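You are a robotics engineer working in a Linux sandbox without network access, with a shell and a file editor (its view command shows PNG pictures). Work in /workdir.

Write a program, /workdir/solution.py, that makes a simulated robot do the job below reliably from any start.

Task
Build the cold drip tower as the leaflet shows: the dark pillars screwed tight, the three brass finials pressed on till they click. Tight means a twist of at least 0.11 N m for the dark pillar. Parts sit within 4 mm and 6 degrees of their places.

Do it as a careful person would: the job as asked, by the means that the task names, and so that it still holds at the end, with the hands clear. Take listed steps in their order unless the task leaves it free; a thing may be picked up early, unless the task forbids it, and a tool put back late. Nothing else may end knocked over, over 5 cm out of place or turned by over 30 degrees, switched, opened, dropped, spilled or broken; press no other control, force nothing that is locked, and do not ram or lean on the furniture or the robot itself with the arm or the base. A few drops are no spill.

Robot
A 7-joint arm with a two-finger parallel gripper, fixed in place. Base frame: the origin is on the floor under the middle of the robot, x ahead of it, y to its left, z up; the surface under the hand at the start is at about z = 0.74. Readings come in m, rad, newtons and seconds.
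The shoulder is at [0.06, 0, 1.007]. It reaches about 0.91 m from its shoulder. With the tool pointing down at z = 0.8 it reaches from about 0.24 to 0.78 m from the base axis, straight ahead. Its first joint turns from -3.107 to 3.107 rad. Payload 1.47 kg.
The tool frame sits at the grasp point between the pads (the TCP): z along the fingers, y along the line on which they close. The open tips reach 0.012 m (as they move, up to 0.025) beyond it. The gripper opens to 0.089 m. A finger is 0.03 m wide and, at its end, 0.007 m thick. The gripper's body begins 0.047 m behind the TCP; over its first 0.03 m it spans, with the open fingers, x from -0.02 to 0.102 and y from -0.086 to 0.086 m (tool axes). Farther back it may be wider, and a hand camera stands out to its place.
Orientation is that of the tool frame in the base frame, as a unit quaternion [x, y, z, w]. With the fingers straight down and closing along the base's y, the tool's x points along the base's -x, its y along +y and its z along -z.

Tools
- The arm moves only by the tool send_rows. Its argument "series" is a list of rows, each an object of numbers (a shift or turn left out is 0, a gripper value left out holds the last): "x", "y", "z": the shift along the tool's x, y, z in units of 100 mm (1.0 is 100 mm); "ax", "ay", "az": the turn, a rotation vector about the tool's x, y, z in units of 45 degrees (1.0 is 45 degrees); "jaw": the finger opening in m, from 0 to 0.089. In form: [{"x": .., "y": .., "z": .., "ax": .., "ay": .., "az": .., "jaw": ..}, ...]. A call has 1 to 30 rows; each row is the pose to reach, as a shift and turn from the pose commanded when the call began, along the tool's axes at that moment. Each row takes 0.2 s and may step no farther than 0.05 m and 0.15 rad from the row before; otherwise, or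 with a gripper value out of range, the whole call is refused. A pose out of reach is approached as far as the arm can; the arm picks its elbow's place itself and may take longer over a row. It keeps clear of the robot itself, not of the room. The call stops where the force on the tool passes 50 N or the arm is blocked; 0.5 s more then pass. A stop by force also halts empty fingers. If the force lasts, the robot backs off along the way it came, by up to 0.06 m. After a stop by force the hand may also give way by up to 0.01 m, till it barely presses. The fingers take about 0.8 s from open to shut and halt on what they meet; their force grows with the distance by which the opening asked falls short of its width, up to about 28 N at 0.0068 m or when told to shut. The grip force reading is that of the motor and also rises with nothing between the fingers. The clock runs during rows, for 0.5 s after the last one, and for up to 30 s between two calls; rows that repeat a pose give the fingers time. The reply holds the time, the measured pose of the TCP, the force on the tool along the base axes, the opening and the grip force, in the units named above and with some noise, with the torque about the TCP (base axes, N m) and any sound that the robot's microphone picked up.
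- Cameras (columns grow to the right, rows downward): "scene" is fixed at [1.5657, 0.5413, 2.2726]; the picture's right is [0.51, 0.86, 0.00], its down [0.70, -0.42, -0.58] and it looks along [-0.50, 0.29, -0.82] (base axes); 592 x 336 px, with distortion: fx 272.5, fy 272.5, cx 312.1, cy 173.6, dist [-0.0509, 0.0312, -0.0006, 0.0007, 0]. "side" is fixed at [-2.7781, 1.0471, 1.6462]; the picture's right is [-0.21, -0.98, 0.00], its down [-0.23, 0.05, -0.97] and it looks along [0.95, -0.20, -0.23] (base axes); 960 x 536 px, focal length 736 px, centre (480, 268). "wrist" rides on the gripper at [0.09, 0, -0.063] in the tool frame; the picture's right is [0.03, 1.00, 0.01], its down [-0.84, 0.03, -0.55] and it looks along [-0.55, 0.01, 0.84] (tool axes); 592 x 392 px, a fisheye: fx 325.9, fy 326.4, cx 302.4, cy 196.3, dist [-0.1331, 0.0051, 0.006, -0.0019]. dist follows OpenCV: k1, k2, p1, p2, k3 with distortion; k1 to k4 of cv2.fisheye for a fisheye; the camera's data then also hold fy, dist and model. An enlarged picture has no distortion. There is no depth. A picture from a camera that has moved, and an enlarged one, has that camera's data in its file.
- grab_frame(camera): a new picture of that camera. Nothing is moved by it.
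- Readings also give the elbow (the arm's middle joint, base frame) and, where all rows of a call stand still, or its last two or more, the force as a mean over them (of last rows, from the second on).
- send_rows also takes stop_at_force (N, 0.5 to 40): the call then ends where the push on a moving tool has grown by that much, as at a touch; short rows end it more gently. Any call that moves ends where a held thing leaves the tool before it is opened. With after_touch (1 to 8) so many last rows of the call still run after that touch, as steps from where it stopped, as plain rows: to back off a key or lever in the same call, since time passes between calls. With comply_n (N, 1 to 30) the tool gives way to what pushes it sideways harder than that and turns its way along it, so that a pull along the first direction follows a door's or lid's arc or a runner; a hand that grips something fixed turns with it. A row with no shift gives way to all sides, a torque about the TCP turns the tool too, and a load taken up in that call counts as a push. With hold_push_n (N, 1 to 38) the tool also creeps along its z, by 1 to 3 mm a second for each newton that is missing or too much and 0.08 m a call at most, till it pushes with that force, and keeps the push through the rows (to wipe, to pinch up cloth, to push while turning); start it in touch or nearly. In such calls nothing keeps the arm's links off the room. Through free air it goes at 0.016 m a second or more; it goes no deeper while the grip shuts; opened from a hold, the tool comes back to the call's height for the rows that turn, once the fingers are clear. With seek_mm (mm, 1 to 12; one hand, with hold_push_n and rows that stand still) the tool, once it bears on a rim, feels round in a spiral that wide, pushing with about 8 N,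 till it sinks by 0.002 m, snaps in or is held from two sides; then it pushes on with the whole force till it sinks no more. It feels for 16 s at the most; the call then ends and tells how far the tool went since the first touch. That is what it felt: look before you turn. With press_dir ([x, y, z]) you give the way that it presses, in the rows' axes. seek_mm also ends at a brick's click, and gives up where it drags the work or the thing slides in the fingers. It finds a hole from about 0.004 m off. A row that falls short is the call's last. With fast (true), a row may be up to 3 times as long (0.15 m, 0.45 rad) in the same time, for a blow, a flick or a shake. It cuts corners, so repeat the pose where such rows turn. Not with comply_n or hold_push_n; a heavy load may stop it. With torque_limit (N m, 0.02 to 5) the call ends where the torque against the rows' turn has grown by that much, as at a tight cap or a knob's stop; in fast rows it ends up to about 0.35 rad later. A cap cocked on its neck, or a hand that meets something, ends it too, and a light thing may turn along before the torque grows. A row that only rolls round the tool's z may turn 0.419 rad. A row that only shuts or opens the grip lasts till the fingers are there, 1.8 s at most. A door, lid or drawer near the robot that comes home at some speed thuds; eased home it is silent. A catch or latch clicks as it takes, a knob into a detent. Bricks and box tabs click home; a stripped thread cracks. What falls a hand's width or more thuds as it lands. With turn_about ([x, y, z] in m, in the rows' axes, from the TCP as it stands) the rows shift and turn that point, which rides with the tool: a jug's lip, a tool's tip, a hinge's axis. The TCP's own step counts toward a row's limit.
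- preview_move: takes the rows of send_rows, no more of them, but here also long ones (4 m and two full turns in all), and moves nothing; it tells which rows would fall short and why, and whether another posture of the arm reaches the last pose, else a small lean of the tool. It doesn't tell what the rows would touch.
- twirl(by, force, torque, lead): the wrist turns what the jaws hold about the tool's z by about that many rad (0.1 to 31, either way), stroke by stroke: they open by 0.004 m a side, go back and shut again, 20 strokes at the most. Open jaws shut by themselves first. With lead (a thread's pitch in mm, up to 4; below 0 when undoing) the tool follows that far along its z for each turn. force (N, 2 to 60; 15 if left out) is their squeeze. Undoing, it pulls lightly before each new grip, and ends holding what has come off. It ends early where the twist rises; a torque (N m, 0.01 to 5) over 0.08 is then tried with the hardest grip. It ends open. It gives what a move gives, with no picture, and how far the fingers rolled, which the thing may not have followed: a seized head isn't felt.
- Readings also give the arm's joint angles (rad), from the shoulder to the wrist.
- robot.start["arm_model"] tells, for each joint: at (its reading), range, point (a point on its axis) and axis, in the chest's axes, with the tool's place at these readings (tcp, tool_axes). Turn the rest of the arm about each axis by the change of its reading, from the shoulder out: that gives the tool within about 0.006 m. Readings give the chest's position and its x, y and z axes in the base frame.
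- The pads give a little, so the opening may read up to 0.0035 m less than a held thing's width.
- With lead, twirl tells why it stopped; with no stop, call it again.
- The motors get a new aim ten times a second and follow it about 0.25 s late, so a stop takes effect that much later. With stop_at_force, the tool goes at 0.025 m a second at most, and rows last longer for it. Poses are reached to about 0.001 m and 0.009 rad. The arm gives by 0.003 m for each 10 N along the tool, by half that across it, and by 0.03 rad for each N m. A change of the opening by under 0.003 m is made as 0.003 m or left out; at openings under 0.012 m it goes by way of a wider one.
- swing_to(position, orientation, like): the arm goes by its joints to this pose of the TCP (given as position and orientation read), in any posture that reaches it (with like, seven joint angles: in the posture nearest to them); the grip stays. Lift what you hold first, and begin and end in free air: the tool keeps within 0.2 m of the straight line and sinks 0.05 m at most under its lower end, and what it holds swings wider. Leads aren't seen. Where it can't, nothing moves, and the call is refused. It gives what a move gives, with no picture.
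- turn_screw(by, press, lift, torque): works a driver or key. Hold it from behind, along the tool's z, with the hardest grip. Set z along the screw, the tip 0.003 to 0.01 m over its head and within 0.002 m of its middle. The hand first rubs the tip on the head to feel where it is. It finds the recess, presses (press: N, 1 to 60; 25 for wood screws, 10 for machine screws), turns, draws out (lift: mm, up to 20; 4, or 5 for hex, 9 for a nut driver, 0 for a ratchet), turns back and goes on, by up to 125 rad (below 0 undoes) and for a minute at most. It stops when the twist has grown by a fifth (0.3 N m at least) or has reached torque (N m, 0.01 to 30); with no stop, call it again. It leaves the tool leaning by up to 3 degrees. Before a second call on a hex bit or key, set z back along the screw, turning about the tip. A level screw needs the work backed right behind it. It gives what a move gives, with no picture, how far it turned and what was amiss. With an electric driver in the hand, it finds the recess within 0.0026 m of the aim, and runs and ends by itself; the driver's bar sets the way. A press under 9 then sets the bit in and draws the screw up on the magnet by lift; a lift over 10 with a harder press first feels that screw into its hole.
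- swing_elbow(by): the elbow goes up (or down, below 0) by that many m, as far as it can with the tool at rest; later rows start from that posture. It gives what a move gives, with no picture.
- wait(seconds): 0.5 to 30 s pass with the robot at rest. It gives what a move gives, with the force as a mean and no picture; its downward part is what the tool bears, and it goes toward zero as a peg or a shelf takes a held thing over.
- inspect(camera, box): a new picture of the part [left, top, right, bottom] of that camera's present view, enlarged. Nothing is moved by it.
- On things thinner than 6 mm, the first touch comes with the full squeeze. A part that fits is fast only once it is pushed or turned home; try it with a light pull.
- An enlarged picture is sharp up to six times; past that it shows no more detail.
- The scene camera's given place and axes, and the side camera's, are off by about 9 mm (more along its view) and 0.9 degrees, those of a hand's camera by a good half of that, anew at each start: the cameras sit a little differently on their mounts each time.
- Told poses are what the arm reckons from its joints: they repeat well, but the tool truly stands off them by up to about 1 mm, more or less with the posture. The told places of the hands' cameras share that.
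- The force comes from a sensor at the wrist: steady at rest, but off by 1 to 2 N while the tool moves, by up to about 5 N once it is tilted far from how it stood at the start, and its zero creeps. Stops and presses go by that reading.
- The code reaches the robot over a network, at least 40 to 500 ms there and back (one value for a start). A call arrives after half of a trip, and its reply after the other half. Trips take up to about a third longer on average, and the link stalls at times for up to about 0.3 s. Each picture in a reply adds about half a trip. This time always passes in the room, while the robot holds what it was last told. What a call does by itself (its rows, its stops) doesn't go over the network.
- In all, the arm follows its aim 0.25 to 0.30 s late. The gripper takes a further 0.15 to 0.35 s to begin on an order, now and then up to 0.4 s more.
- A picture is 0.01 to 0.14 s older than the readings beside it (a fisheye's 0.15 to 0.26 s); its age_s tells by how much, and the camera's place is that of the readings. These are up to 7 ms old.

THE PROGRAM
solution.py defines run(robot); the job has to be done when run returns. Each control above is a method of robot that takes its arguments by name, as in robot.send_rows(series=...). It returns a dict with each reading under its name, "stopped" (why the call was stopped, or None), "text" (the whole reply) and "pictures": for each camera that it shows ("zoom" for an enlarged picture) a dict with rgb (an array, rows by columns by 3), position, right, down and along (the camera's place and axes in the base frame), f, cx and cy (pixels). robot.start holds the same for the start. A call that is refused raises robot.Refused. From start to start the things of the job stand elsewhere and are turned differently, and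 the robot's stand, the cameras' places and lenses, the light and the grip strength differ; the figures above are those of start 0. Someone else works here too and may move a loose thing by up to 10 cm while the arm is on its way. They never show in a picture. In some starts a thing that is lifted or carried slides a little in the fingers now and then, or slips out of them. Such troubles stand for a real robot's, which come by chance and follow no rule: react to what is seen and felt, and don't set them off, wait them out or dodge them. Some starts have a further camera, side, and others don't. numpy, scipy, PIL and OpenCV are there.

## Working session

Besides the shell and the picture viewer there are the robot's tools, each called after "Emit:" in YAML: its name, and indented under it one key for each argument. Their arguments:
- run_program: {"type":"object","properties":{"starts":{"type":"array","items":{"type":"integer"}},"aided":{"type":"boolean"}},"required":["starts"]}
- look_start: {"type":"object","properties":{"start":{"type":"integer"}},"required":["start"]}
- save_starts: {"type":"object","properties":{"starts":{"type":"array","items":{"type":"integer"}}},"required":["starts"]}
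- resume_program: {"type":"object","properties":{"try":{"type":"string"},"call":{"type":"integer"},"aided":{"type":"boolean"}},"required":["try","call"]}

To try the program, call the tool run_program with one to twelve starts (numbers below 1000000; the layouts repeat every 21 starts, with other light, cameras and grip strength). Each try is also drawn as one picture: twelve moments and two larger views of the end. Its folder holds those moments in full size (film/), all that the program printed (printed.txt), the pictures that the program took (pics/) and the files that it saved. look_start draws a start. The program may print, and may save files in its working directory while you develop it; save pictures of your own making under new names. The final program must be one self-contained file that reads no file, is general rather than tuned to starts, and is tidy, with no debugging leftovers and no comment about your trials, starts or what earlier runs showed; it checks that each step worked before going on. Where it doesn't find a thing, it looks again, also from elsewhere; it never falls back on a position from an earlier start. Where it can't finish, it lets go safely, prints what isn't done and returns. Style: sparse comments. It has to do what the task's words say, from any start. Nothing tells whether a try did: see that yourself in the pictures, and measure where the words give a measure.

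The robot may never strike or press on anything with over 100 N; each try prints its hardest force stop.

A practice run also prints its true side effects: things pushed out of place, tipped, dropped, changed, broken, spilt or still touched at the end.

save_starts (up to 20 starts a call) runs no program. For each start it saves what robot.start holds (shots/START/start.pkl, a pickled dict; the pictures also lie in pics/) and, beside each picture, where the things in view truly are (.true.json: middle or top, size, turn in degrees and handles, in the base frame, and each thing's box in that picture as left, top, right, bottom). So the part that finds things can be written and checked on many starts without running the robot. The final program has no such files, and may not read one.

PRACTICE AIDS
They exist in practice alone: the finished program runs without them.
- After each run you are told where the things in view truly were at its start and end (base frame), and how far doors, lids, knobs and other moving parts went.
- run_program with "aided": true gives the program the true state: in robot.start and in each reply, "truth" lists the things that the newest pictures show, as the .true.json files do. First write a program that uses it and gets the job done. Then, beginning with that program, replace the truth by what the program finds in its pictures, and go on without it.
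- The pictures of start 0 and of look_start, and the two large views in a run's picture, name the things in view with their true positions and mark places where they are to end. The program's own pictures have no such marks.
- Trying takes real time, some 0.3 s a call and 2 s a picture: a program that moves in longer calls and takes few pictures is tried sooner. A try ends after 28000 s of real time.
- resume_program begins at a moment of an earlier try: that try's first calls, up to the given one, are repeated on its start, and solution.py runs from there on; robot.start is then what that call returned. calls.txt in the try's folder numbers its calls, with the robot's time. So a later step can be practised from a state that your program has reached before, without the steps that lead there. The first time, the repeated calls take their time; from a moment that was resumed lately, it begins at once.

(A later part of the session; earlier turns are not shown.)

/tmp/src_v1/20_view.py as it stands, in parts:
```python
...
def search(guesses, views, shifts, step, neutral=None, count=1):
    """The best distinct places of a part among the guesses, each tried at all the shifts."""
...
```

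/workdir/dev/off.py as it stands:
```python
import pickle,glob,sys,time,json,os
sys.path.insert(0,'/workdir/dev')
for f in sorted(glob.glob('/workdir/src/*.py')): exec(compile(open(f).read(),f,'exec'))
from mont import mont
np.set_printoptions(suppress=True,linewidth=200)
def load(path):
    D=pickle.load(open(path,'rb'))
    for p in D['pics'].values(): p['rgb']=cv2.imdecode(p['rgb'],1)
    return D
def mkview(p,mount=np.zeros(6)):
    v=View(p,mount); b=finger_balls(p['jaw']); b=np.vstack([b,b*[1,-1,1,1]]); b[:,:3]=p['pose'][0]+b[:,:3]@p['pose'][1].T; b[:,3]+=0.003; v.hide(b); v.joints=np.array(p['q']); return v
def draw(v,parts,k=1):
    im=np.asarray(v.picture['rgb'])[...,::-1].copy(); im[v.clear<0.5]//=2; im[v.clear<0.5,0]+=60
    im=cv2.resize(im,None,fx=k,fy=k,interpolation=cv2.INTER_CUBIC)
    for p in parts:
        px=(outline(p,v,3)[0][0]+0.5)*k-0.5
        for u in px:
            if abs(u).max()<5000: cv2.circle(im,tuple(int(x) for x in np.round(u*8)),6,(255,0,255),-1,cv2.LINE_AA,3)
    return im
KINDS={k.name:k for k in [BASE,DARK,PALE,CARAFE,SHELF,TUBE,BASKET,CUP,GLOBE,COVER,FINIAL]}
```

Emit:
run_program:
  starts: [18,15,9,2]
  aided: true

```text
start 18: the program ran to its end; ended at 135 s after 79 calls; force stops 0; side effects: none; picture: runs/020_start18/film.png
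truly, at the start (base frame, m): tower base middle [0.496, -0.208, 0.753], turned -99.0 degrees; glass carafe middle [0.566, 0.158, 0.78], turned -82.0 degrees; round shelf middle [0.387, 0.01, 0.756], turned 160.0 degrees; round shelf middle [0.592, -0.011, 0.754], turned -40.0 degrees; glass tube middle [0.311, -0.232, 0.776], turned -138.0 degrees; coffee basket middle [0.294, -0.323, 0.769], turned 161.0 degrees; pale pillar middle [0.523, -0.451, 0.826], turned -148.0 degrees; pale pillar middle [0.528, -0.535, 0.826], turned 87.0 degrees; pale pillar middle [0.555, -0.552, 0.826], turned 15.0 degrees; brass drip cup middle [0.566, -0.652, 0.782], turned -69.0 degrees; glass globe middle [0.306, -0.582, 0.785], turned -174.0 degrees; globe cover middle [0.367, 0.179, 0.752], turned 124.0 degrees; dark pillar middle [0.466, -0.493, 0.812], turned 172.0 degrees; dark pillar middle [0.489, -0.544, 0.812], turned -111.0 degrees; dark pillar middle [0.511, -0.595, 0.812], turned -61.0 degrees; brass finial middle [0.426, 0.128, 0.745], turned -17.0 degrees
truly, at the end (base frame, m): tower base middle [0.496, -0.208, 0.753], turned -99.0 degrees; glass carafe middle [0.566, 0.158, 0.78], turned -82.0 degrees; round shelf middle [0.387, 0.01, 0.756], turned 160.0 degrees; round shelf middle [0.592, -0.011, 0.754], turned -40.0 degrees; glass tube middle [0.311, -0.232, 0.776], turned -138.0 degrees; coffee basket middle [0.294, -0.323, 0.769], turned 161.0 degrees; pale pillar middle [0.523, -0.451, 0.826], turned -148.0 degrees; pale pillar middle [0.528, -0.535, 0.826], turned 87.0 degrees; pale pillar middle [0.555, -0.552, 0.826], turned 15.0 degrees; brass drip cup middle [0.566, -0.652, 0.782], turned -69.0 degrees; glass globe middle [0.306, -0.582, 0.785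], turned -174.0 degrees; globe cover middle [0.367, 0.179, 0.752], turned 124.0 degrees; dark pillar middle [0.466, -0.493, 0.812], turned 172.0 degrees; dark pillar middle [0.489, -0.544, 0.812], turned -111.0 degrees; dark pillar middle [0.511, -0.595, 0.812], turned -61.0 degrees; brass finial middle [0.426, 0.128, 0.745], turned -17.0 degrees
2, 0), (0.21, 0, 0, 0),
              ~~~~~~~~~~~~~~~~~~^^^^^^^^^^^^^^^^^^^^^^^^^^^^^^^^^^^^^^^^^^^^^^^^^^^^^^^^^^^^^^^^
                                        (0.22, 1, 0.2, 0), (0.24, 2.1, 0, 0)])
                                        ^^^^^^^^^^^^^^^^^^^^^^^^^^^^^^^^^^^^^^
  File "solution.py", line 924, in sight_inserts
    if not self.go(self.viewpoint(base.top, *viewpoint)):
           ~~~~~~~^^^^^^^^^^^^^^^^^^^^^^^^^^^^^^^^^^^^^^
  File "solution.py", line 873, in go
    self.hand.travel(pose, OPEN)
    ~~~~~~~~~~~~~~~~^^^^^^^^^^^^
  File "solution.py", line 796, in travel
    raise Trouble("there is no clear way for the hand")
<run_path>.Trouble: there is no clear way for the hand

start 15: the program ran to its end; ended at 597 s after 305 calls; force stops 0; side effects: drip flask is still touched; drip short is still touched; picture: runs/020_start15/film.png
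truly, at the start (base frame, m): tower base middle [0.423, 0.02, 0.763], turned -89.0 degrees; glass carafe middle [0.265, -0.04, 0.794], turned -40.0 degrees; round shelf middle [0.328, 0.217, 0.763], turned -61.0 degrees; round shelf middle [0.512, 0.272, 0.763], turned -38.0 degrees; glass tube middle [0.339, -0.233, 0.79], turned 39.0 degrees; coffee basket middle [0.356, -0.33, 0.782], turned -150.0 degrees; pale pillar middle [0.666, -0.128, 0.847], turned 100.0 degrees; pale pillar middle [0.654, -0.194, 0.847], turned -168.0 degrees; pale pillar middle [0.641, -0.247, 0.847], turned -137.0 degrees; brass drip cup middle [0.58, -0.341, 0.797], turned -106.0 degrees; glass globe middle [0.268, 0.398, 0.799], turned -79.0 degrees; globe cover middle [0.41, 0.431, 0.762], turned 151.0 degrees; dark pillar middle [0.611, -0.126, 0.831], turned -110.0 degrees; dark pillar middle [0.592, -0.188, 0.831], turned -36.0 degrees; dark pillar middle [0.574, -0.25, 0.831], turned -58.0 degrees; brass finial middle [0.566, 0.491, 0.754], turned -43.0 degrees
truly, at the end (base frame, m): tower base middle [0.369, -0.048, 0.811], turned -101.0 degrees; glass carafe middle [0.179, -0.048, 0.77], turned -62.0 degrees; round shelf middle [0.328, 0.217, 0.763], turned -61.0 degrees; round shelf middle [0.512, 0.272, 0.763], turned -38.0 degrees; glass tube middle [0.339, -0.233, 0.79], turned 39.0 degrees; coffee basket middle [0.356, -0.33, 0.782], turned -150.0 degrees; pale pillar middle [0.666, -0.128, 0.847], turned 100.0 degrees; pale pillar middle [0.654, -0.194, 0.847], turned -168.0 degrees; pale pillar middle [0.641, -0.247, 0.847], turned -137.0 degrees; brass drip cup middle [0.58, -0.341, 0.797], turned -106.0 degrees; glass globe middle [0.268, 0.398, 0.799],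 turned -79.0 degrees; globe cover middle [0.41, 0.431, 0.762], turned 151.0 degrees; dark pillar middle [0.536, -0.116, 0.766], turned -130.0 degrees; dark pillar middle [0.399, -0.046, 0.911], turned -6.0 degrees; dark pillar middle [0.317, 0.029, 0.858], turned 27.0 degrees; brass finial middle [0.566, 0.491, 0.754], turned -43.0 degrees
Traceback (most recent call last):
  File "solution.py", line 1508, in run
    _run(_R); _say('END', _R.n)
    ~~~~^^^^
  File "solution.py", line 1410, in run
    Builder(robot).build()
    ~~~~~~~~~~~~~~~~~~~~^^
  File "solution.py", line 1405, in build
    self.install(seat)
    ~~~~~~~~~~~~^^^^^^
  File "solution.py", line 1491, in _inst
    return _install(s, seat)
  File "solution.py", line 1377, in install
    raise Trouble("gave up")
<run_path>.Trouble: gave up

start 9: the program ran to its end; ended at 144 s after 79 calls; force stops 0; side effects: none; picture: runs/020_start9/film.png
truly, at the start (base frame, m): tower base middle [0.564, -0.13, 0.749], turned -166.0 degrees; glass carafe middle [0.276, 0.372, 0.775], turned 47.0 degrees; round shelf middle [0.349, 0.17, 0.751], turned 9.0 degrees; round shelf middle [0.56, 0.19, 0.746], turned -46.0 degrees; glass tube middle [0.356, -0.168, 0.772], turned -10.0 degrees; coffee basket middle [0.418, -0.434, 0.765], turned 13.0 degrees; pale pillar middle [0.659, -0.256, 0.821], turned -174.0 degrees; pale pillar middle [0.657, -0.311, 0.821], turned -153.0 degrees; pale pillar middle [0.642, -0.377, 0.821], turned -168.0 degrees; brass drip cup middle [0.623, -0.444, 0.778], turned -68.0 degrees; glass globe middle [0.425, -0.251, 0.78], turned 45.0 degrees; globe cover middle [0.463, 0.428, 0.748], turned -108.0 degrees; dark pillar middle [0.62, -0.256,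 0.807], turned 172.0 degrees; dark pillar middle [0.612, -0.311, 0.807], turned -175.0 degrees; dark pillar middle [0.605, -0.366, 0.807], turned 177.0 degrees; brass finial middle [0.286, 0.251, 0.741], turned 69.0 degrees
truly, at the end (base frame, m): tower base middle [0.564, -0.13, 0.749], turned -166.0 degrees; glass carafe middle [0.276, 0.372, 0.775], turned 47.0 degrees; round shelf middle [0.349, 0.17, 0.751], turned 9.0 degrees; round shelf middle [0.56, 0.19, 0.746], turned -46.0 degrees; glass tube middle [0.356, -0.168, 0.772], turned -10.0 degrees; coffee basket middle [0.418, -0.434, 0.765], turned 13.0 degrees; pale pillar middle [0.659, -0.256, 0.821], turned -174.0 degrees; pale pillar middle [0.657, -0.311, 0.821], turned -153.0 degrees; pale pillar middle [0.642, -0.377, 0.821], turned -168.0 degrees; brass drip cup middle [0.623, -0.444, 0.778], turned -68.0 degrees; glass globe middle [0.425, -0.251, 0.78], turned 45.0 degrees; globe cover middle [0.463, 0.428, 0.748], turned -108.0 degrees; dark pillar middle [0.62, -0.256, 0.807], turned 172.0 degrees; dark pillar middle [0.612, -0.311, 0.807], turned -175.0 degrees; dark pillar middle [0.605, -0.366, 0.807], turned 177.0 degrees; brass finial middle [0.286, 0.251, 0.741], turned 69.0 degrees
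2, 0), (0.21, 0, 0, 0),
              ~~~~~~~~~~~~~~~~~~^^^^^^^^^^^^^^^^^^^^^^^^^^^^^^^^^^^^^^^^^^^^^^^^^^^^^^^^^^^^^^^^
                                        (0.22, 1, 0.2, 0), (0.24, 2.1, 0, 0)])
                                        ^^^^^^^^^^^^^^^^^^^^^^^^^^^^^^^^^^^^^^
  File "solution.py", line 924, in sight_inserts
    if not self.go(self.viewpoint(base.top, *viewpoint)):
           ~~~~~~~^^^^^^^^^^^^^^^^^^^^^^^^^^^^^^^^^^^^^^
  File "solution.py", line 873, in go
    self.hand.travel(pose, OPEN)
    ~~~~~~~~~~~~~~~~^^^^^^^^^^^^
  File "solution.py", line 796, in travel
    raise Trouble("there is no clear way for the hand")
<run_path>.Trouble: there is no clear way for the hand

start 2: the program ran to its end; ended at 730 s after 295 calls; force stops 0; side effects: none; picture: runs/020_start2/film.png
truly, at the start (base frame, m): tower base middle [0.448, 0.057, 0.762], turned -82.0 degrees; glass carafe middle [0.455, -0.345, 0.791], turned -8.0 degrees; round shelf middle [0.354, 0.228, 0.762], turned 101.0 degrees; round shelf middle [0.564, 0.258, 0.759], turned -55.0 degrees; glass tube middle [0.461, -0.149, 0.787], turned -90.0 degrees; coffee basket middle [0.507, -0.213, 0.78], turned -122.0 degrees; pale pillar middle [0.667, -0.132, 0.842], turned 77.0 degrees; pale pillar middle [0.642, -0.176, 0.842], turned 5.0 degrees; pale pillar middle [0.684, -0.216, 0.842], turned 149.0 degrees; brass drip cup middle [0.67, -0.323, 0.794], turned -50.0 degrees; glass globe middle [0.283, 0.466, 0.797], turned -90.0 degrees; globe cover middle [0.402, 0.563, 0.761], turned 73.0 degrees; dark pillar middle [0.594, -0.131, 0.826], turned 24.0 degrees; dark pillar middle [0.607, -0.191, 0.826], turned -35.0 degrees; dark pillar middle [0.621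, -0.25, 0.826], turned 94.0 degrees; brass finial middle [0.51, 0.487, 0.754], turned -35.0 degrees
truly, at the end (base frame, m): tower base middle [0.448, 0.057, 0.762], turned -82.0 degrees; glass carafe middle [0.467, -0.292, 0.791], turned -8.0 degrees; round shelf middle [0.354, 0.228, 0.762], turned 101.0 degrees; round shelf middle [0.564, 0.258, 0.759], turned -55.0 degrees; glass tube middle [0.461, -0.149, 0.787], turned -90.0 degrees; coffee basket middle [0.507, -0.213, 0.78], turned -122.0 degrees; pale pillar middle [0.667, -0.132, 0.842], turned 77.0 degrees; pale pillar middle [0.642, -0.176, 0.842], turned 5.0 degrees; pale pillar middle [0.684, -0.216, 0.842], turned 149.0 degrees; brass drip cup middle [0.67, -0.323, 0.794], turned -50.0 degrees; glass globe middle [0.283, 0.466, 0.797], turned -90.0 degrees; globe cover middle [0.402, 0.563, 0.761], turned 73.0 degrees; dark pillar middle [0.514, 0.066, 0.835], turned 116.0 degrees; dark pillar middle [0.406, 0.11, 0.835], turned 3.0 degrees; dark pillar middle [0.422, -0.005, 0.835], turned -169.0 degrees; brass finial middle [0.51, 0.487, 0.754], turned -35.0 degrees
Traceback (most recent call last):
  File "solution.py", line 1508, in run
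    _run(_R); _say('END', _R.n)
    ~~~~^^^^
  File "solution.py", line 1410, in run
    Builder(robot).build()
    ~~~~~~~~~~~~~~~~~~~~^^
  File "solution.py", line 1405, in build
    self.install(seat)
    ~~~~~~~~~~~~^^^^^^
  File "solution.py", line 1491, in _inst
    return _install(s, seat)
  File "solution.py", line 1377, in install
    raise Trouble("gave up")
<run_path>.Trouble: gave up
```

```bash
cd /workdir; cat > dev/sm.py <<'EOF'
import sys,glob,re
# compact summary of logs: one token group per step
for r in sys.argv[1:]:
  for d in sorted(glob.glob(f'/workdir/runs/{r}*')):
    out=[]
    try: L=open(d+'/log.txt').read().split('\n')
    except FileNotFoundError: continue
    for l in L:
        w=l.replace("'",'').replace('(',' ').replace(', ',' ').split()
        if not w or l[0]=='#': continue
        if w[0]=='STEP': out.append(f'|{w[1]}'+(w[2] if w[3]=='pillar' else w[w.index("after")-1])[:3])
        elif w[0]=='confirm': out.append('c'+w[3].lstrip('0') if w[3]=='None' or float(w[3])<0.7 else '')
        elif w[0]=='held':
            mv=max(abs(x) for x in eval(w[6])); out.append(f'h{w[1]}:{w[3]}/{mv}' if float(w[3])<0.7 or mv>2.5 else '')
        elif w[0]=='measure':
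            mv=max(abs(x) for x in eval(w[7])); out.append(f'm{w[1]}{w[2][:3]}:{w[3][0]}{w[4]}/{mv}' if (w[3]=='False' and w[2]!='cup') or 0<float(w[4])<0.6 or mv>2.2 else '')
        elif w[0]=='lowered': out.append(str(eval(w[3])[2]))
        elif w[0]=='twirl':
            m=re.search(r'rolled: (\S+)',l); out.append('tw'+(f'{float(m[1]):.1f}' if m else '?')+('!' if 'torque asked' in l else '['+l.split('stopped:')[1]+']' if 'stopped' in l else ''))
        elif w[0]=='swing_to': out.append('U')
        elif w[0]=='cal': out.append('s'+w[-1])
        elif w[0]=='stock': out.append('stock')
        elif w[0]=='preview': out.append('P'+w[1] if 'short by' in l else '')
        elif w[0]=='send_rows' and 'heard' in l: out.append(l.split('heard: ')[1][:30]+'@'+(w[2] if w[2][0]!='[' else '#'+w[1]))
        elif w[0] in('TROUBLE','END','send_rows') or re.match(r'\S*(Error|Trouble|Refused)',l): out.append('<'+l.strip()[:110]+'>')
    print(d.split('/')[-1],' '.join(o for o in out if o),'\n')
EOF
python3 dev/sm.py 020
```

```text
020_start15 U P50 U s1.0747 stock s1.075 |1dar <send_rows 102  [-0.2,-0.2,0.9] stopped in row 6: the held thing left the tool; the commanded pose is now the m> <TROUBLE 102 the dark pillar slipped from the fingers> <TROUBLE 109 the hand met something in its way> <TROUBLE 116 the hand met something in its way> 4.1 tw17.5! |2dar 4.4 tw17.8! |3dar stock cNone <TROUBLE 200 no dark pillar can be taken where one seemed to be> stock c.56 cNone <TROUBLE 238 no dark pillar can be taken where one seemed to be> stock c.69 h288:0.95/32.7 m289bas:F0.98/0.0 <TROUBLE 289 the tower is not where it was> h293:0.8/31.4 m294bas:F0.98/0.0 <TROUBLE 294 the tower is not where it was> h298:0.71/27.7 m299bas:F0.98/0.0 <TROUBLE 299 the tower is not where it was> h303:0.81/26.2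 m304bas:F0.98/0.0 <TROUBLE 304 the tower is not where it was> <TROUBLE 305 gave up> <<run_path>.Trouble: gave up> 

020_start18 U P50 U s0.9285 stock P75 U P79 <TROUBLE 79 there is no clear way for the hand> <<run_path>.Trouble: there is no clear way for the hand> 

020_start2 U P49 U s1.0198 stock s1.0189 |1dar 4.6 tw17.6! |2dar 4.7 tw17.8! |3dar 4.5 tw17.4! |4car <TROUBLE 175 a finger met something on the way to the glass carafe> cNone <TROUBLE 179 no glass carafe can be taken where one seemed to be> stock <TROUBLE 210 no glass carafe can be taken where one seemed to be> stock c.58 c.56 <TROUBLE 255 the fingers did not close on the glass carafe> cNone <TROUBLE 260 no glass carafe can be taken where one seemed to be> stock cNone <TROUBLE 294 no glass carafe can be taken where one seemed to be> <TROUBLE 295 gave up> <<run_path>.Trouble: gave up> 

020_start9 U P50 U s0.9289 stock P75 U P79 <TROUBLE 79 there is no clear way for the hand> <<run_path>.Trouble: there is no clear way for the hand> 
```

```bash
cd /workdir && cat > dev/ln.sh <<'EOF'
#!/bin/bash
# ln.sh run from to [width]: all log lines between two calls
awk -v a=$2 -v b=$3 '/^#/{n=substr($1,2)+0} n>=a && n<=b' /workdir/runs/$1/log.txt | sed "s/'//g; s/, / /g; s/ T\[[^]]*\]//; s/look_down_on>hover>//; s/>go_along//; s/stopped in row \([0-9]*\): the force on the tool changed.*/touch\1/; s/stop_at_force: //" | cut -c1-${4:-170}
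EOF
chmod +x dev/ln.sh; dev/ln.sh 020_start9 47 50 220 | grep -v '^#'; dev/ln.sh 020_start9 70 79 220 | head -9; dev/ln.sh 020_start15 93 118; grep -n "stock" runs/020_start15/log.txt | sed "s/'//g; s/, / /g" | cut -c1-600 | head -2; dev/ln.sh 020_start15 272 288
```

```text
  preview 50 would fall short: row 14 15 16 (row 14: joint 7 at its end (1 is at the shoulder); short by 0.001 m and 1.152 rad; another posture of the arm reaches the last
#70 105s survey>sweep>go>travel 11  p[555.1,273.5,1081.6] F[0.0,0.1,0.4] w88.7 q[0.2,-0.1,0.3,2.1,0.1,0.5,-0.0] 
#73 109s survey>sweep>go>travel 11  p[416.5,439.3,1082.9] F[-0.5,0.1,0.2] w88.7 q[0.4,-0.2,0.4,2.1,0.1,0.5,-0.1] 
  stock [(shelf 0.83 [559.0,189.0]) (shelf 0.81 [348.0,170.0]) (basket 0.77 [417.0,-435.0]) (cover 0.76 [462.0,427.0]) (globe 0.72 [425.0,-251.0]) (carafe 0.67 [275.0,372.0]) (cup 0.62 [622.0,-444.0]) (tube 0.6 [356.0,-1
  preview 75 would fall short: row 18 (row 18: joint 7 at its end (1 is at the shoulder); short by 0.001 m and 0.332 rad; another posture of the arm reaches the last pose)
#77 142s rvey>sight_inserts>go>travel>unwind 12  p[299.4,293.7,1254.6] F[-0.2,-0.6,0.3] w88.7 q[0.4,-0.2,0.4,1.3,0.1,1.9,-0.1] 
#78 144s survey>sight_inserts>go>travel>unwind swing_to  p[300.5,294.2,1252.4] F[0.1,-0.2,0.2] w88.7 q[0.8,-0.1,0.0,1.3,0.0,1.9,-0.0] 
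  swing_to 78  [0.1,-0.2,0.2] 
  preview 79 would fall short: row 15 (row 15: joint 7 at its end (1 is at the shoulder); short by 0.003 m and 0.297 rad; another posture of the arm reaches the last pose)
  TROUBLE 79 there is no clear way for the hand
#95 167s pick>grasp>hover>travel 6  p[610.8,-126.3,977.3] F[-0.1,0.1,0.1] w38.0 q[0.4,0.4,-0.7,1.6,0.3,1.3,-0.6] 
#96 170s pick>grasp>settle 10 {5} p[611.1,-126.5,936.6] F[-0.3,0.2,0.2] w38.0 q[0.4,0.4,-0.7,1.7,0.3,1.2,-0.6] 
#97 171s pick>grasp>settle 2  p[610.8,-126.4,937.7] F[-0.1,-0.2,0.4] w38.0 q[0.4,0.4,-0.7,1.7,0.3,1.1,-0.6] 
#98 172s pick>grasp>settle 2  p[610.9,-126.4,937.7] F[-0.2,-0.1,0.2] w38.0 q[0.4,0.4,-0.7,1.7,0.3,1.1,-0.6] 
#99 173s pick>grasp>settle 2  p[611.3,-125.7,937.4] F[-0.2,-0.1,0.0] w38.0 q[0.4,0.4,-0.7,1.7,0.3,1.1,-0.6] 
#100 177s pick>grasp>feel 16 {4} p[611.3,-125.3,878.1] F[-0.3,0.1,0.2] w38.0 q[0.3,0.5,-0.7,1.8,0.3,1.0,-0.6] 
#101 179s pick>grasp>grip 2  p[611.3,-125.2,878.3] F[-0.3,0.0,0.3] w22.3 q[0.3,0.5,-0.7,1.8,0.3,1.0,-0.6] 
#102 181s pick 6  p[611.2,-125.7,908.7] F[-0.2,-0.2,0.9] w8.5 q[0.3,0.4,-0.7,1.7,0.3,1.1,-0.6] stopped in row 6: the held thing left the tool; the commanded pose is now t
  send_rows 102  [-0.2,-0.2,0.9] stopped in row 6: the held thing left the tool; the commanded pose is now the measured one
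  TROUBLE 102 the dark pillar slipped from the fingers
  preview 103 every row is in reach
#104 182s ck>locate>travel 1  p[611.2,-125.8,928.5] F[-0.2,0.4,-0.8] w8.5 q[0.3,0.4,-0.7,1.7,0.3,1.1,-0.6] 
#105 184s ck>locate>travel 6  p[592.8,-187.8,977.2] F[-0.1,0.0,0.4] w88.4 q[0.2,0.4,-0.7,1.6,0.3,1.2,-0.7] 
  confirm 106 dark (0.89 [592.9,-187.8,831.4] moved [0.1,0.1,0.0] axis [-0.0,-0.0,1.0])
#108 187s pick>grasp>hover>travel 6  p[592.8,-188.0,977.4] F[-0.1,0.1,0.1] w38.9 q[0.2,0.4,-0.7,1.6,0.3,1.2,-0.7] 
#109 190s pick>grasp>settle 10 {5} p[594.2,-188.6,941.4] F[-0.4,0.0,0.5] w38.9 q[0.2,0.4,-0.7,1.7,0.3,1.2,-0.7] touch10
  TROUBLE 109 the hand met something in its way
#110 192s  4  p[594.5,-189.1,961.5] F[-0.2,0.1,0.0] w38.9 q[0.2,0.4,-0.7,1.6,0.3,1.2,-0.7] 
#112 195s ck>locate>travel 6  p[592.9,-187.9,976.9] F[-0.3,0.1,0.2] w88.7 q[0.2,0.4,-0.7,1.6,0.3,1.2,-0.7] 
  confirm 113 dark (0.91 [592.8,-187.6,831.4] moved [-0.0,0.2,0.0] axis [-0.001,-0.0,1.0])
#115 198s pick>grasp>hover>travel 6  p[592.9,-187.9,976.8] F[-0.1,0.1,0.1] w39.2 q[0.2,0.4,-0.7,1.6,0.3,1.2,-0.7] 
#116 201s pick>grasp>settle 10 {5} p[594.0,-188.0,941.4] F[-0.2,0.0,0.7] w39.2 q[0.2,0.4,-0.7,1.7,0.3,1.2,-0.7] touch10
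  TROUBLE 116 the hand met something in its way
#117 202s  4  p[593.8,-187.8,961.7] F[0.0,-0.1,0.0] w39.2 q[0.2,0.4,-0.7,1.6,0.3,1.2,-0.7] 
34:  stock [(shelf 0.8 [513.0,273.0]) (shelf 0.79 [328.0,217.0]) (basket 0.76 [357.0,-331.0]) (cover 0.77 [411.0,432.0]) (globe 0.66 [268.0,398.0]) (carafe 0.84 [267.0,-40.0]) (cup 0.67 [581.0,-341.0]) (tube 0.59 [340.0,-234.0]) (dark 0.78 [611.0,-126.0]) (dark 0.77 [593.0,-188.0]) (dark 0.76 [574.0,-250.0]) (pale 0.71 [666.0,-128.0]) (pale 0.64 [641.0,-247.0]) (pale 0.59 [654.0,-193.0]) (finial 0.77 [429.0,548.0]) (finial 0.73 [275.0,509.0]) (finial 0.71 [566.0,493.0])]
126:  stock [(shelf 0.8 [513.0,273.0]) (shelf 0.79 [328.0,217.0]) (basket 0.76 [357.0,-331.0]) (cover 0.77 [411.0,432.0]) (globe 0.66 [268.0,398.0]) (carafe 0.84 [267.0,-40.0]) (cup 0.67 [581.0,-341.0]) (tube 0.59 [340.0,-234.0]) (pale 0.71 [666.0,-128.0]) (pale 0.64 [641.0,-247.0]) (pale 0.59 [654.0,-193.0]) (finial 0.77 [429.0,548.0]) (finial 0.73 [275.0,509.0]) (finial 0.71 [566.0,493.0]) (dark 0.23 [648.0,-147.0])]
#272 554s ck>locate>travel 24  p[514.3,26.3,976.1] F[-0.4,-0.1,0.2] w88.7 q[-0.4,-0.1,0.4,2.1,0.0,1.1,-0.1] 
  confirm 273 dark (0.69 [492.1,22.4,831.4] moved [-22.6,-4.8,0.0] axis [0.0,0.0,1.0])
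#275 557s ck>locate>travel 7  p[491.6,21.1,975.7] F[-0.4,0.2,0.0] w88.7 q[-0.4,-0.1,0.4,2.2,0.1,1.1,0.0] 
  confirm 276 dark (0.74 [488.1,23.4,831.4] moved [-4.0,1.0,0.0] axis [0.0,-0.0,1.0])
#278 561s pick>grasp>hover>travel 7  p[487.9,22.4,975.6] F[-0.4,0.0,0.0] w38.0 q[-0.4,-0.2,0.4,2.2,0.1,1.1,0.2] 
#279 563s pick>grasp>settle 10 {5} p[487.6,22.7,935.7] F[-0.4,0.2,0.0] w38.0 q[-0.4,-0.1,0.4,2.2,0.0,1.0,0.2] 
#280 564s pick>grasp>settle 2  p[487.6,23.0,937.0] F[-0.2,0.1,0.0] w38.0 q[-0.4,-0.1,0.4,2.2,0.1,1.0,0.2] 
#281 566s pick>grasp>settle 2  p[488.7,23.8,936.7] F[-0.3,0.2,-0.2] w38.0 q[-0.4,-0.1,0.4,2.2,0.0,1.0,0.2] 
#282 567s pick>grasp>settle 2  p[487.6,22.5,937.0] F[-0.4,0.4,-0.1] w38.0 q[-0.4,-0.1,0.4,2.2,0.1,1.0,0.2] 
#283 570s pick>grasp>feel 16 {4} p[488.1,23.3,878.3] F[-0.3,0.4,0.0] w38.0 q[-0.4,-0.0,0.4,2.3,0.0,0.8,0.2] 
#284 572s pick>grasp>grip 2  p[488.2,23.7,878.5] F[-0.1,1.1,0.2] w22.0 q[-0.4,-0.0,0.4,2.3,0.0,0.8,0.2] 
#285 574s pick 7  p[487.1,22.7,907.3] F[-1.5,0.2,-15.1] w22.0 q[-0.4,-0.1,0.4,2.3,0.0,0.9,0.2] 
#287 578s put>bring>hover>travel 14  p[387.6,-42.2,936.7] F[-1.2,-0.3,-14.5] w22.0 q[-0.4,-0.5,0.3,2.6,0.2,1.0,-0.1] 
  held 288 dark 0.95 foot moved [32.7,-0.1,0.3] turned [0.002,0.318,0.0]
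  measure 289 base False 0.98 [423.3,20.6,744.9] moved [0.0,0.0,0.0] axis [0.0,0.0] spin 1.0
  TROUBLE 289 the tower is not where it was
```

View /workdir/runs/020_start15/film.png

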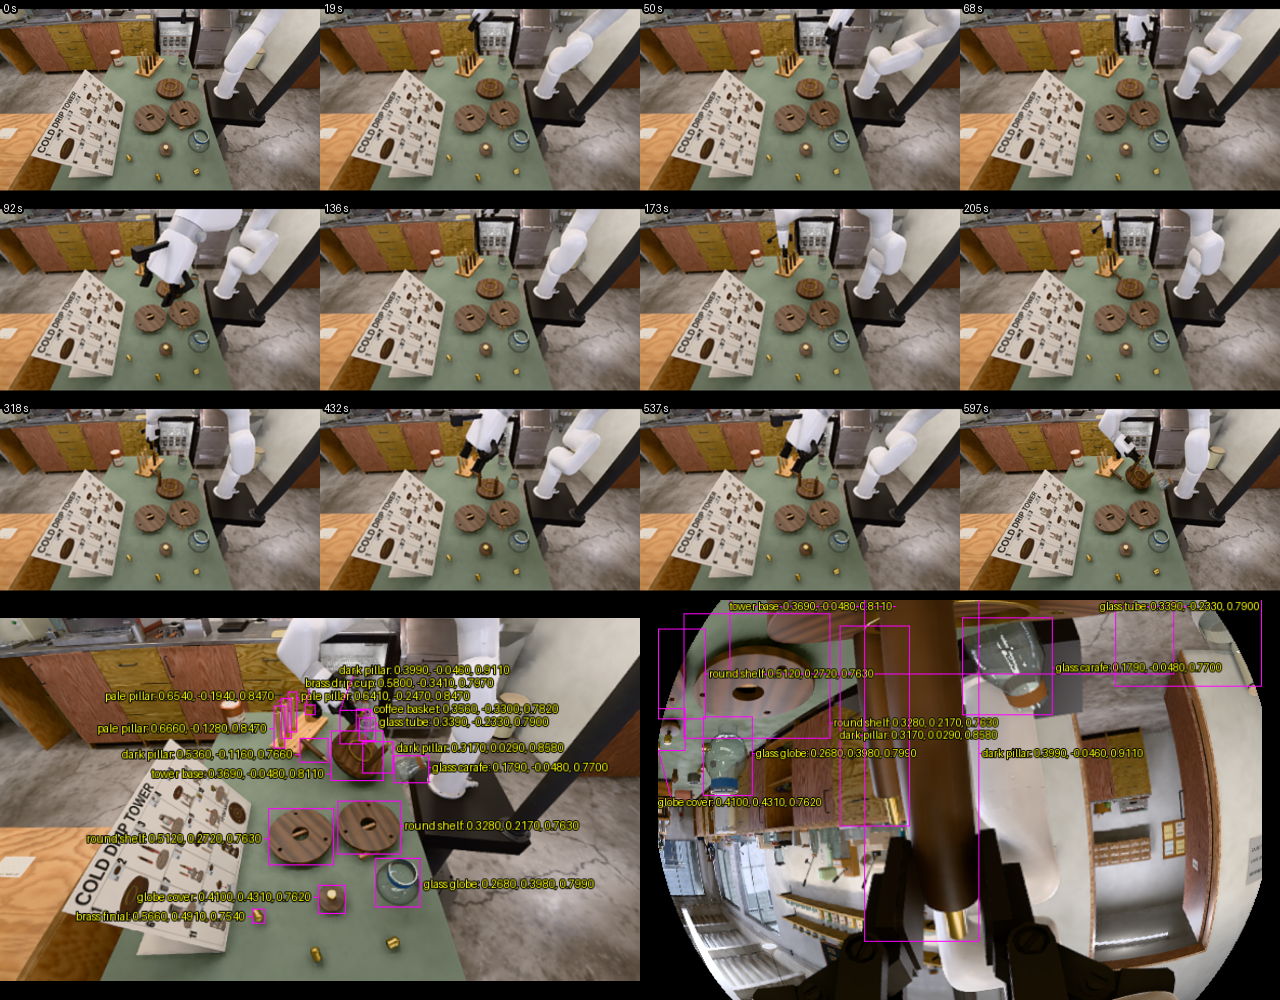

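```bash
cd /workdir && dev/ln.sh 020_start2 168 179; grep "stock\|confirm" runs/020_start2/log.txt | tail -10 | sed "s/'//g; s/, / /g; s/stock.*(finial/stock/" | cut -c1-140; cat dev/t_find.py; grep -h "stock" runs/020_start{9,18}/log.txt | sed "s/'//g; s/, / /g; s/ \[[-0-9.,]*\]//g"; grep -h twirl runs/020_start2/log.txt | grep '^#' | cut -c1-250
```

```text
#169 545s ck>locate>travel 16  p[455.5,-344.6,907.7] F[1.1,-1.0,0.3] w88.5 q[-0.7,0.2,-0.0,1.9,0.0,1.0,-0.0] 
  confirm 170 carafe (0.94 [454.8,-345.3,791.1] moved [-0.1,-0.6,0.0] axis [-0.001,0.0,1.0])
#172 549s pick>grasp>hover>travel 6  p[455.5,-345.2,907.7] F[1.0,-0.6,0.3] w61.5 q[-0.7,0.2,-0.0,1.9,0.0,1.0,-0.0] 
#173 552s pick>grasp>settle 10 {5} p[455.9,-345.6,865.8] F[1.0,-0.7,0.6] w61.5 q[-0.7,0.3,0.0,2.0,-0.0,0.9,-0.0] 
#174 553s pick>grasp>settle 2  p[454.8,-345.4,866.3] F[0.8,-0.6,0.4] w61.5 q[-0.7,0.3,0.0,2.0,-0.0,0.9,-0.0] 
#175 555s pick>grasp>feel 8 {4} p[454.5,-345.5,859.1] F[0.5,-0.4,1.4] w61.5 q[-0.7,0.3,0.0,2.0,-0.0,0.9,-0.0] touch4
  TROUBLE 175 a finger met something on the way to the glass carafe
#176 557s  4  p[454.6,-345.3,879.5] F[1.2,-0.7,0.4] w61.5 q[-0.7,0.3,0.0,2.0,-0.0,0.9,-0.0] 
#178 560s ck>locate>travel 6  p[455.0,-345.4,908.4] F[1.0,-0.4,0.6] w88.5 q[-0.7,0.2,0.0,1.9,-0.0,1.0,-0.0] 
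  confirm 179 carafe None
  TROUBLE 179 no glass carafe can be taken where one seemed to be
  confirm 144 dark (0.93 [621.2,-250.9,826.2] moved [-0.8,0.1,0.0] axis [-0.001,0.001,1.0])
  confirm 170 carafe (0.94 [454.8,-345.3,791.1] moved [-0.1,-0.6,0.0] axis [-0.001,0.0,1.0])
  confirm 179 carafe None
  stock 0.52 [285.0,717.0]) (carafe 0.47 [921.0,-216.0])]
  stock 0.52 [285.0,717.0]) (carafe 0.17 [168.0,-220.0])]
  confirm 244 carafe (0.58 [162.0,-216.9,791.0] moved [-5.7,3.1,-0.0] axis [0.0,-0.0,1.0])
  confirm 247 carafe (0.56 [160.0,-216.0,791.0] moved [-2.0,1.0,0.0] axis [0.0,0.0,1.0])
  confirm 260 carafe None
  stock 0.52 [285.0,717.0]) (carafe 0.13 [709.0,251.0])]
  confirm 294 carafe None
exec(open('/workdir/dev/off.py').read())
cal=pickle.load(open('/workdir/dev/cal.pkl','rb'))
for path,x in cal.items():
    D=load(path); T=D['start']['truth']; size=x[9]/66; arm=Arm(D['start']); tz=x[8]-28*size
    sv=[mkview(p,x[:6]) for n,p in D['pics'].items() if n.startswith('sv')]
    az=arm.azimuth(x[6:9]); g=disc(0.9,0.003); g=g[(norm(g)>0.2)&(abs(wrap(bearing(g)-az-0.15))<1.25)]+at_height(arm.shoulder,0)
    w=[v.warmth[150:300,200:400] for v in sv]; neutral=np.percentile(w,25); out=[]; t0=time.time(); known=[Part(BASE,size,at_height(x[6:9],tz))]
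    for k,n in [(SHELF,2),(BASKET,1),(COVER,1),(GLOBE,1),(CARAFE,1),(CUP,1),(TUBE,1),(DARK,3),(PALE,3),(FINIAL,3)]:
        G=[Part(k,size,(tz+k.rest*size)*UP)]; V=sv
        if k is FINIAL: G=[Part(k,size,(tz+8.3*size)*UP-12*size*heading(a),turn(a*UP)@turn(1.5*EY)) for a in np.arange(16)*np.pi/8]; V=[v.silhouettes(v.origin-0.5*UP,neutral) for v in sv]
        gg=g
        for o in known: gg=gg[norm((gg-o.middle)[:,:2])>0.85*size*(o.kind.radius+k.radius)]
        F=search(G,V,gg,0.004,neutral,n+4); C=np.array([t['centre'] for t in T if t['name']==k.name]+[[9,9,9]]); R=[]
        for f in F:
            vs=sorted(V,key=lambda v:norm(v.origin-f.middle))[:3]
            t=0.08 if k is SHELF else 0.003
            r=refine(f,vs,[0.003,0.003,0.005 if k is SHELF else 0.001,t,t,0.2*(k is FINIAL)],0.003); r.s0=f.score; r.s1=r.score; r.score=edge_scores(r,V,r.foot[None],0.002)[0]*min(1,tint_scores(r,V,r.foot[None],neutral)[0]/0.7); R.append(r)
        R.sort(key=lambda r:-r.score); known+=R[:n]
        out.append(k.name.split()[-1]+' '+' '.join('%d%s'%(f.score*100,'*' if norm((C-f.middle)[:,:2]).min()<0.008 else '') for f in R[:n+1]))
    print(path[-16:-9],round(time.time()-t0),' | '.join(out))
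  stock [(shelf 0.83) (shelf 0.81) (basket 0.77) (cover 0.76) (globe 0.72) (carafe 0.67) (cup 0.62) (tube 0.6) (dark 0.69) (dark 0.68) (dark 0.62) (pale 0.59) (pale 0.58) (pale 0.55) (finial 0.77) (finial 0.69) (finial 0.6)]
  stock [(shelf 0.83) (shelf 0.77) (basket 0.73) (cover 0.78) (globe 0.77) (carafe 0.55) (cup 0.71) (tube 0.58) (dark 0.76) (dark 0.75) (dark 0.68) (pale 0.64) (pale 0.56) (pale 0.36) (finial 0.68) (finial 0.66) (finial 0.64)]
#107 293s put>screw twirl {'by': 31, 'force': 15, 'torque': 0.15, 'lead': 1.25} p[515.2,66.3,879.0] F[0.6,-0.5,-0.1] T[0.08,0.07,0.0] w31.5 q[0.2,0.1,-0.1,2.2,-0.0,0.8,1.0] fingers rolled: 17.575 strokes: 8 stopped: the twist at the wrist rose to the
#135 414s put>screw twirl {'by': 31, 'force': 15, 'torque': 0.15, 'lead': 1.25} p[407.0,110.1,879.8] F[0.9,-0.5,0.0] T[0.09,0.11,0.0] w32.1 q[-0.3,-0.3,0.6,2.6,0.2,0.8,1.2] fingers rolled: 17.837 strokes: 8 stopped: the twist at the wrist rose to the
#161 531s put>screw twirl {'by': 31, 'force': 15, 'torque': 0.15, 'lead': 1.25} p[422.5,-4.7,880.5] F[1.1,-0.6,0.4] T[0.07,0.16,0.0] w31.5 q[-0.6,-0.3,0.6,2.6,0.2,0.8,1.0] fingers rolled: 17.383 strokes: 8 stopped: the twist at the wrist rose to the 
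```

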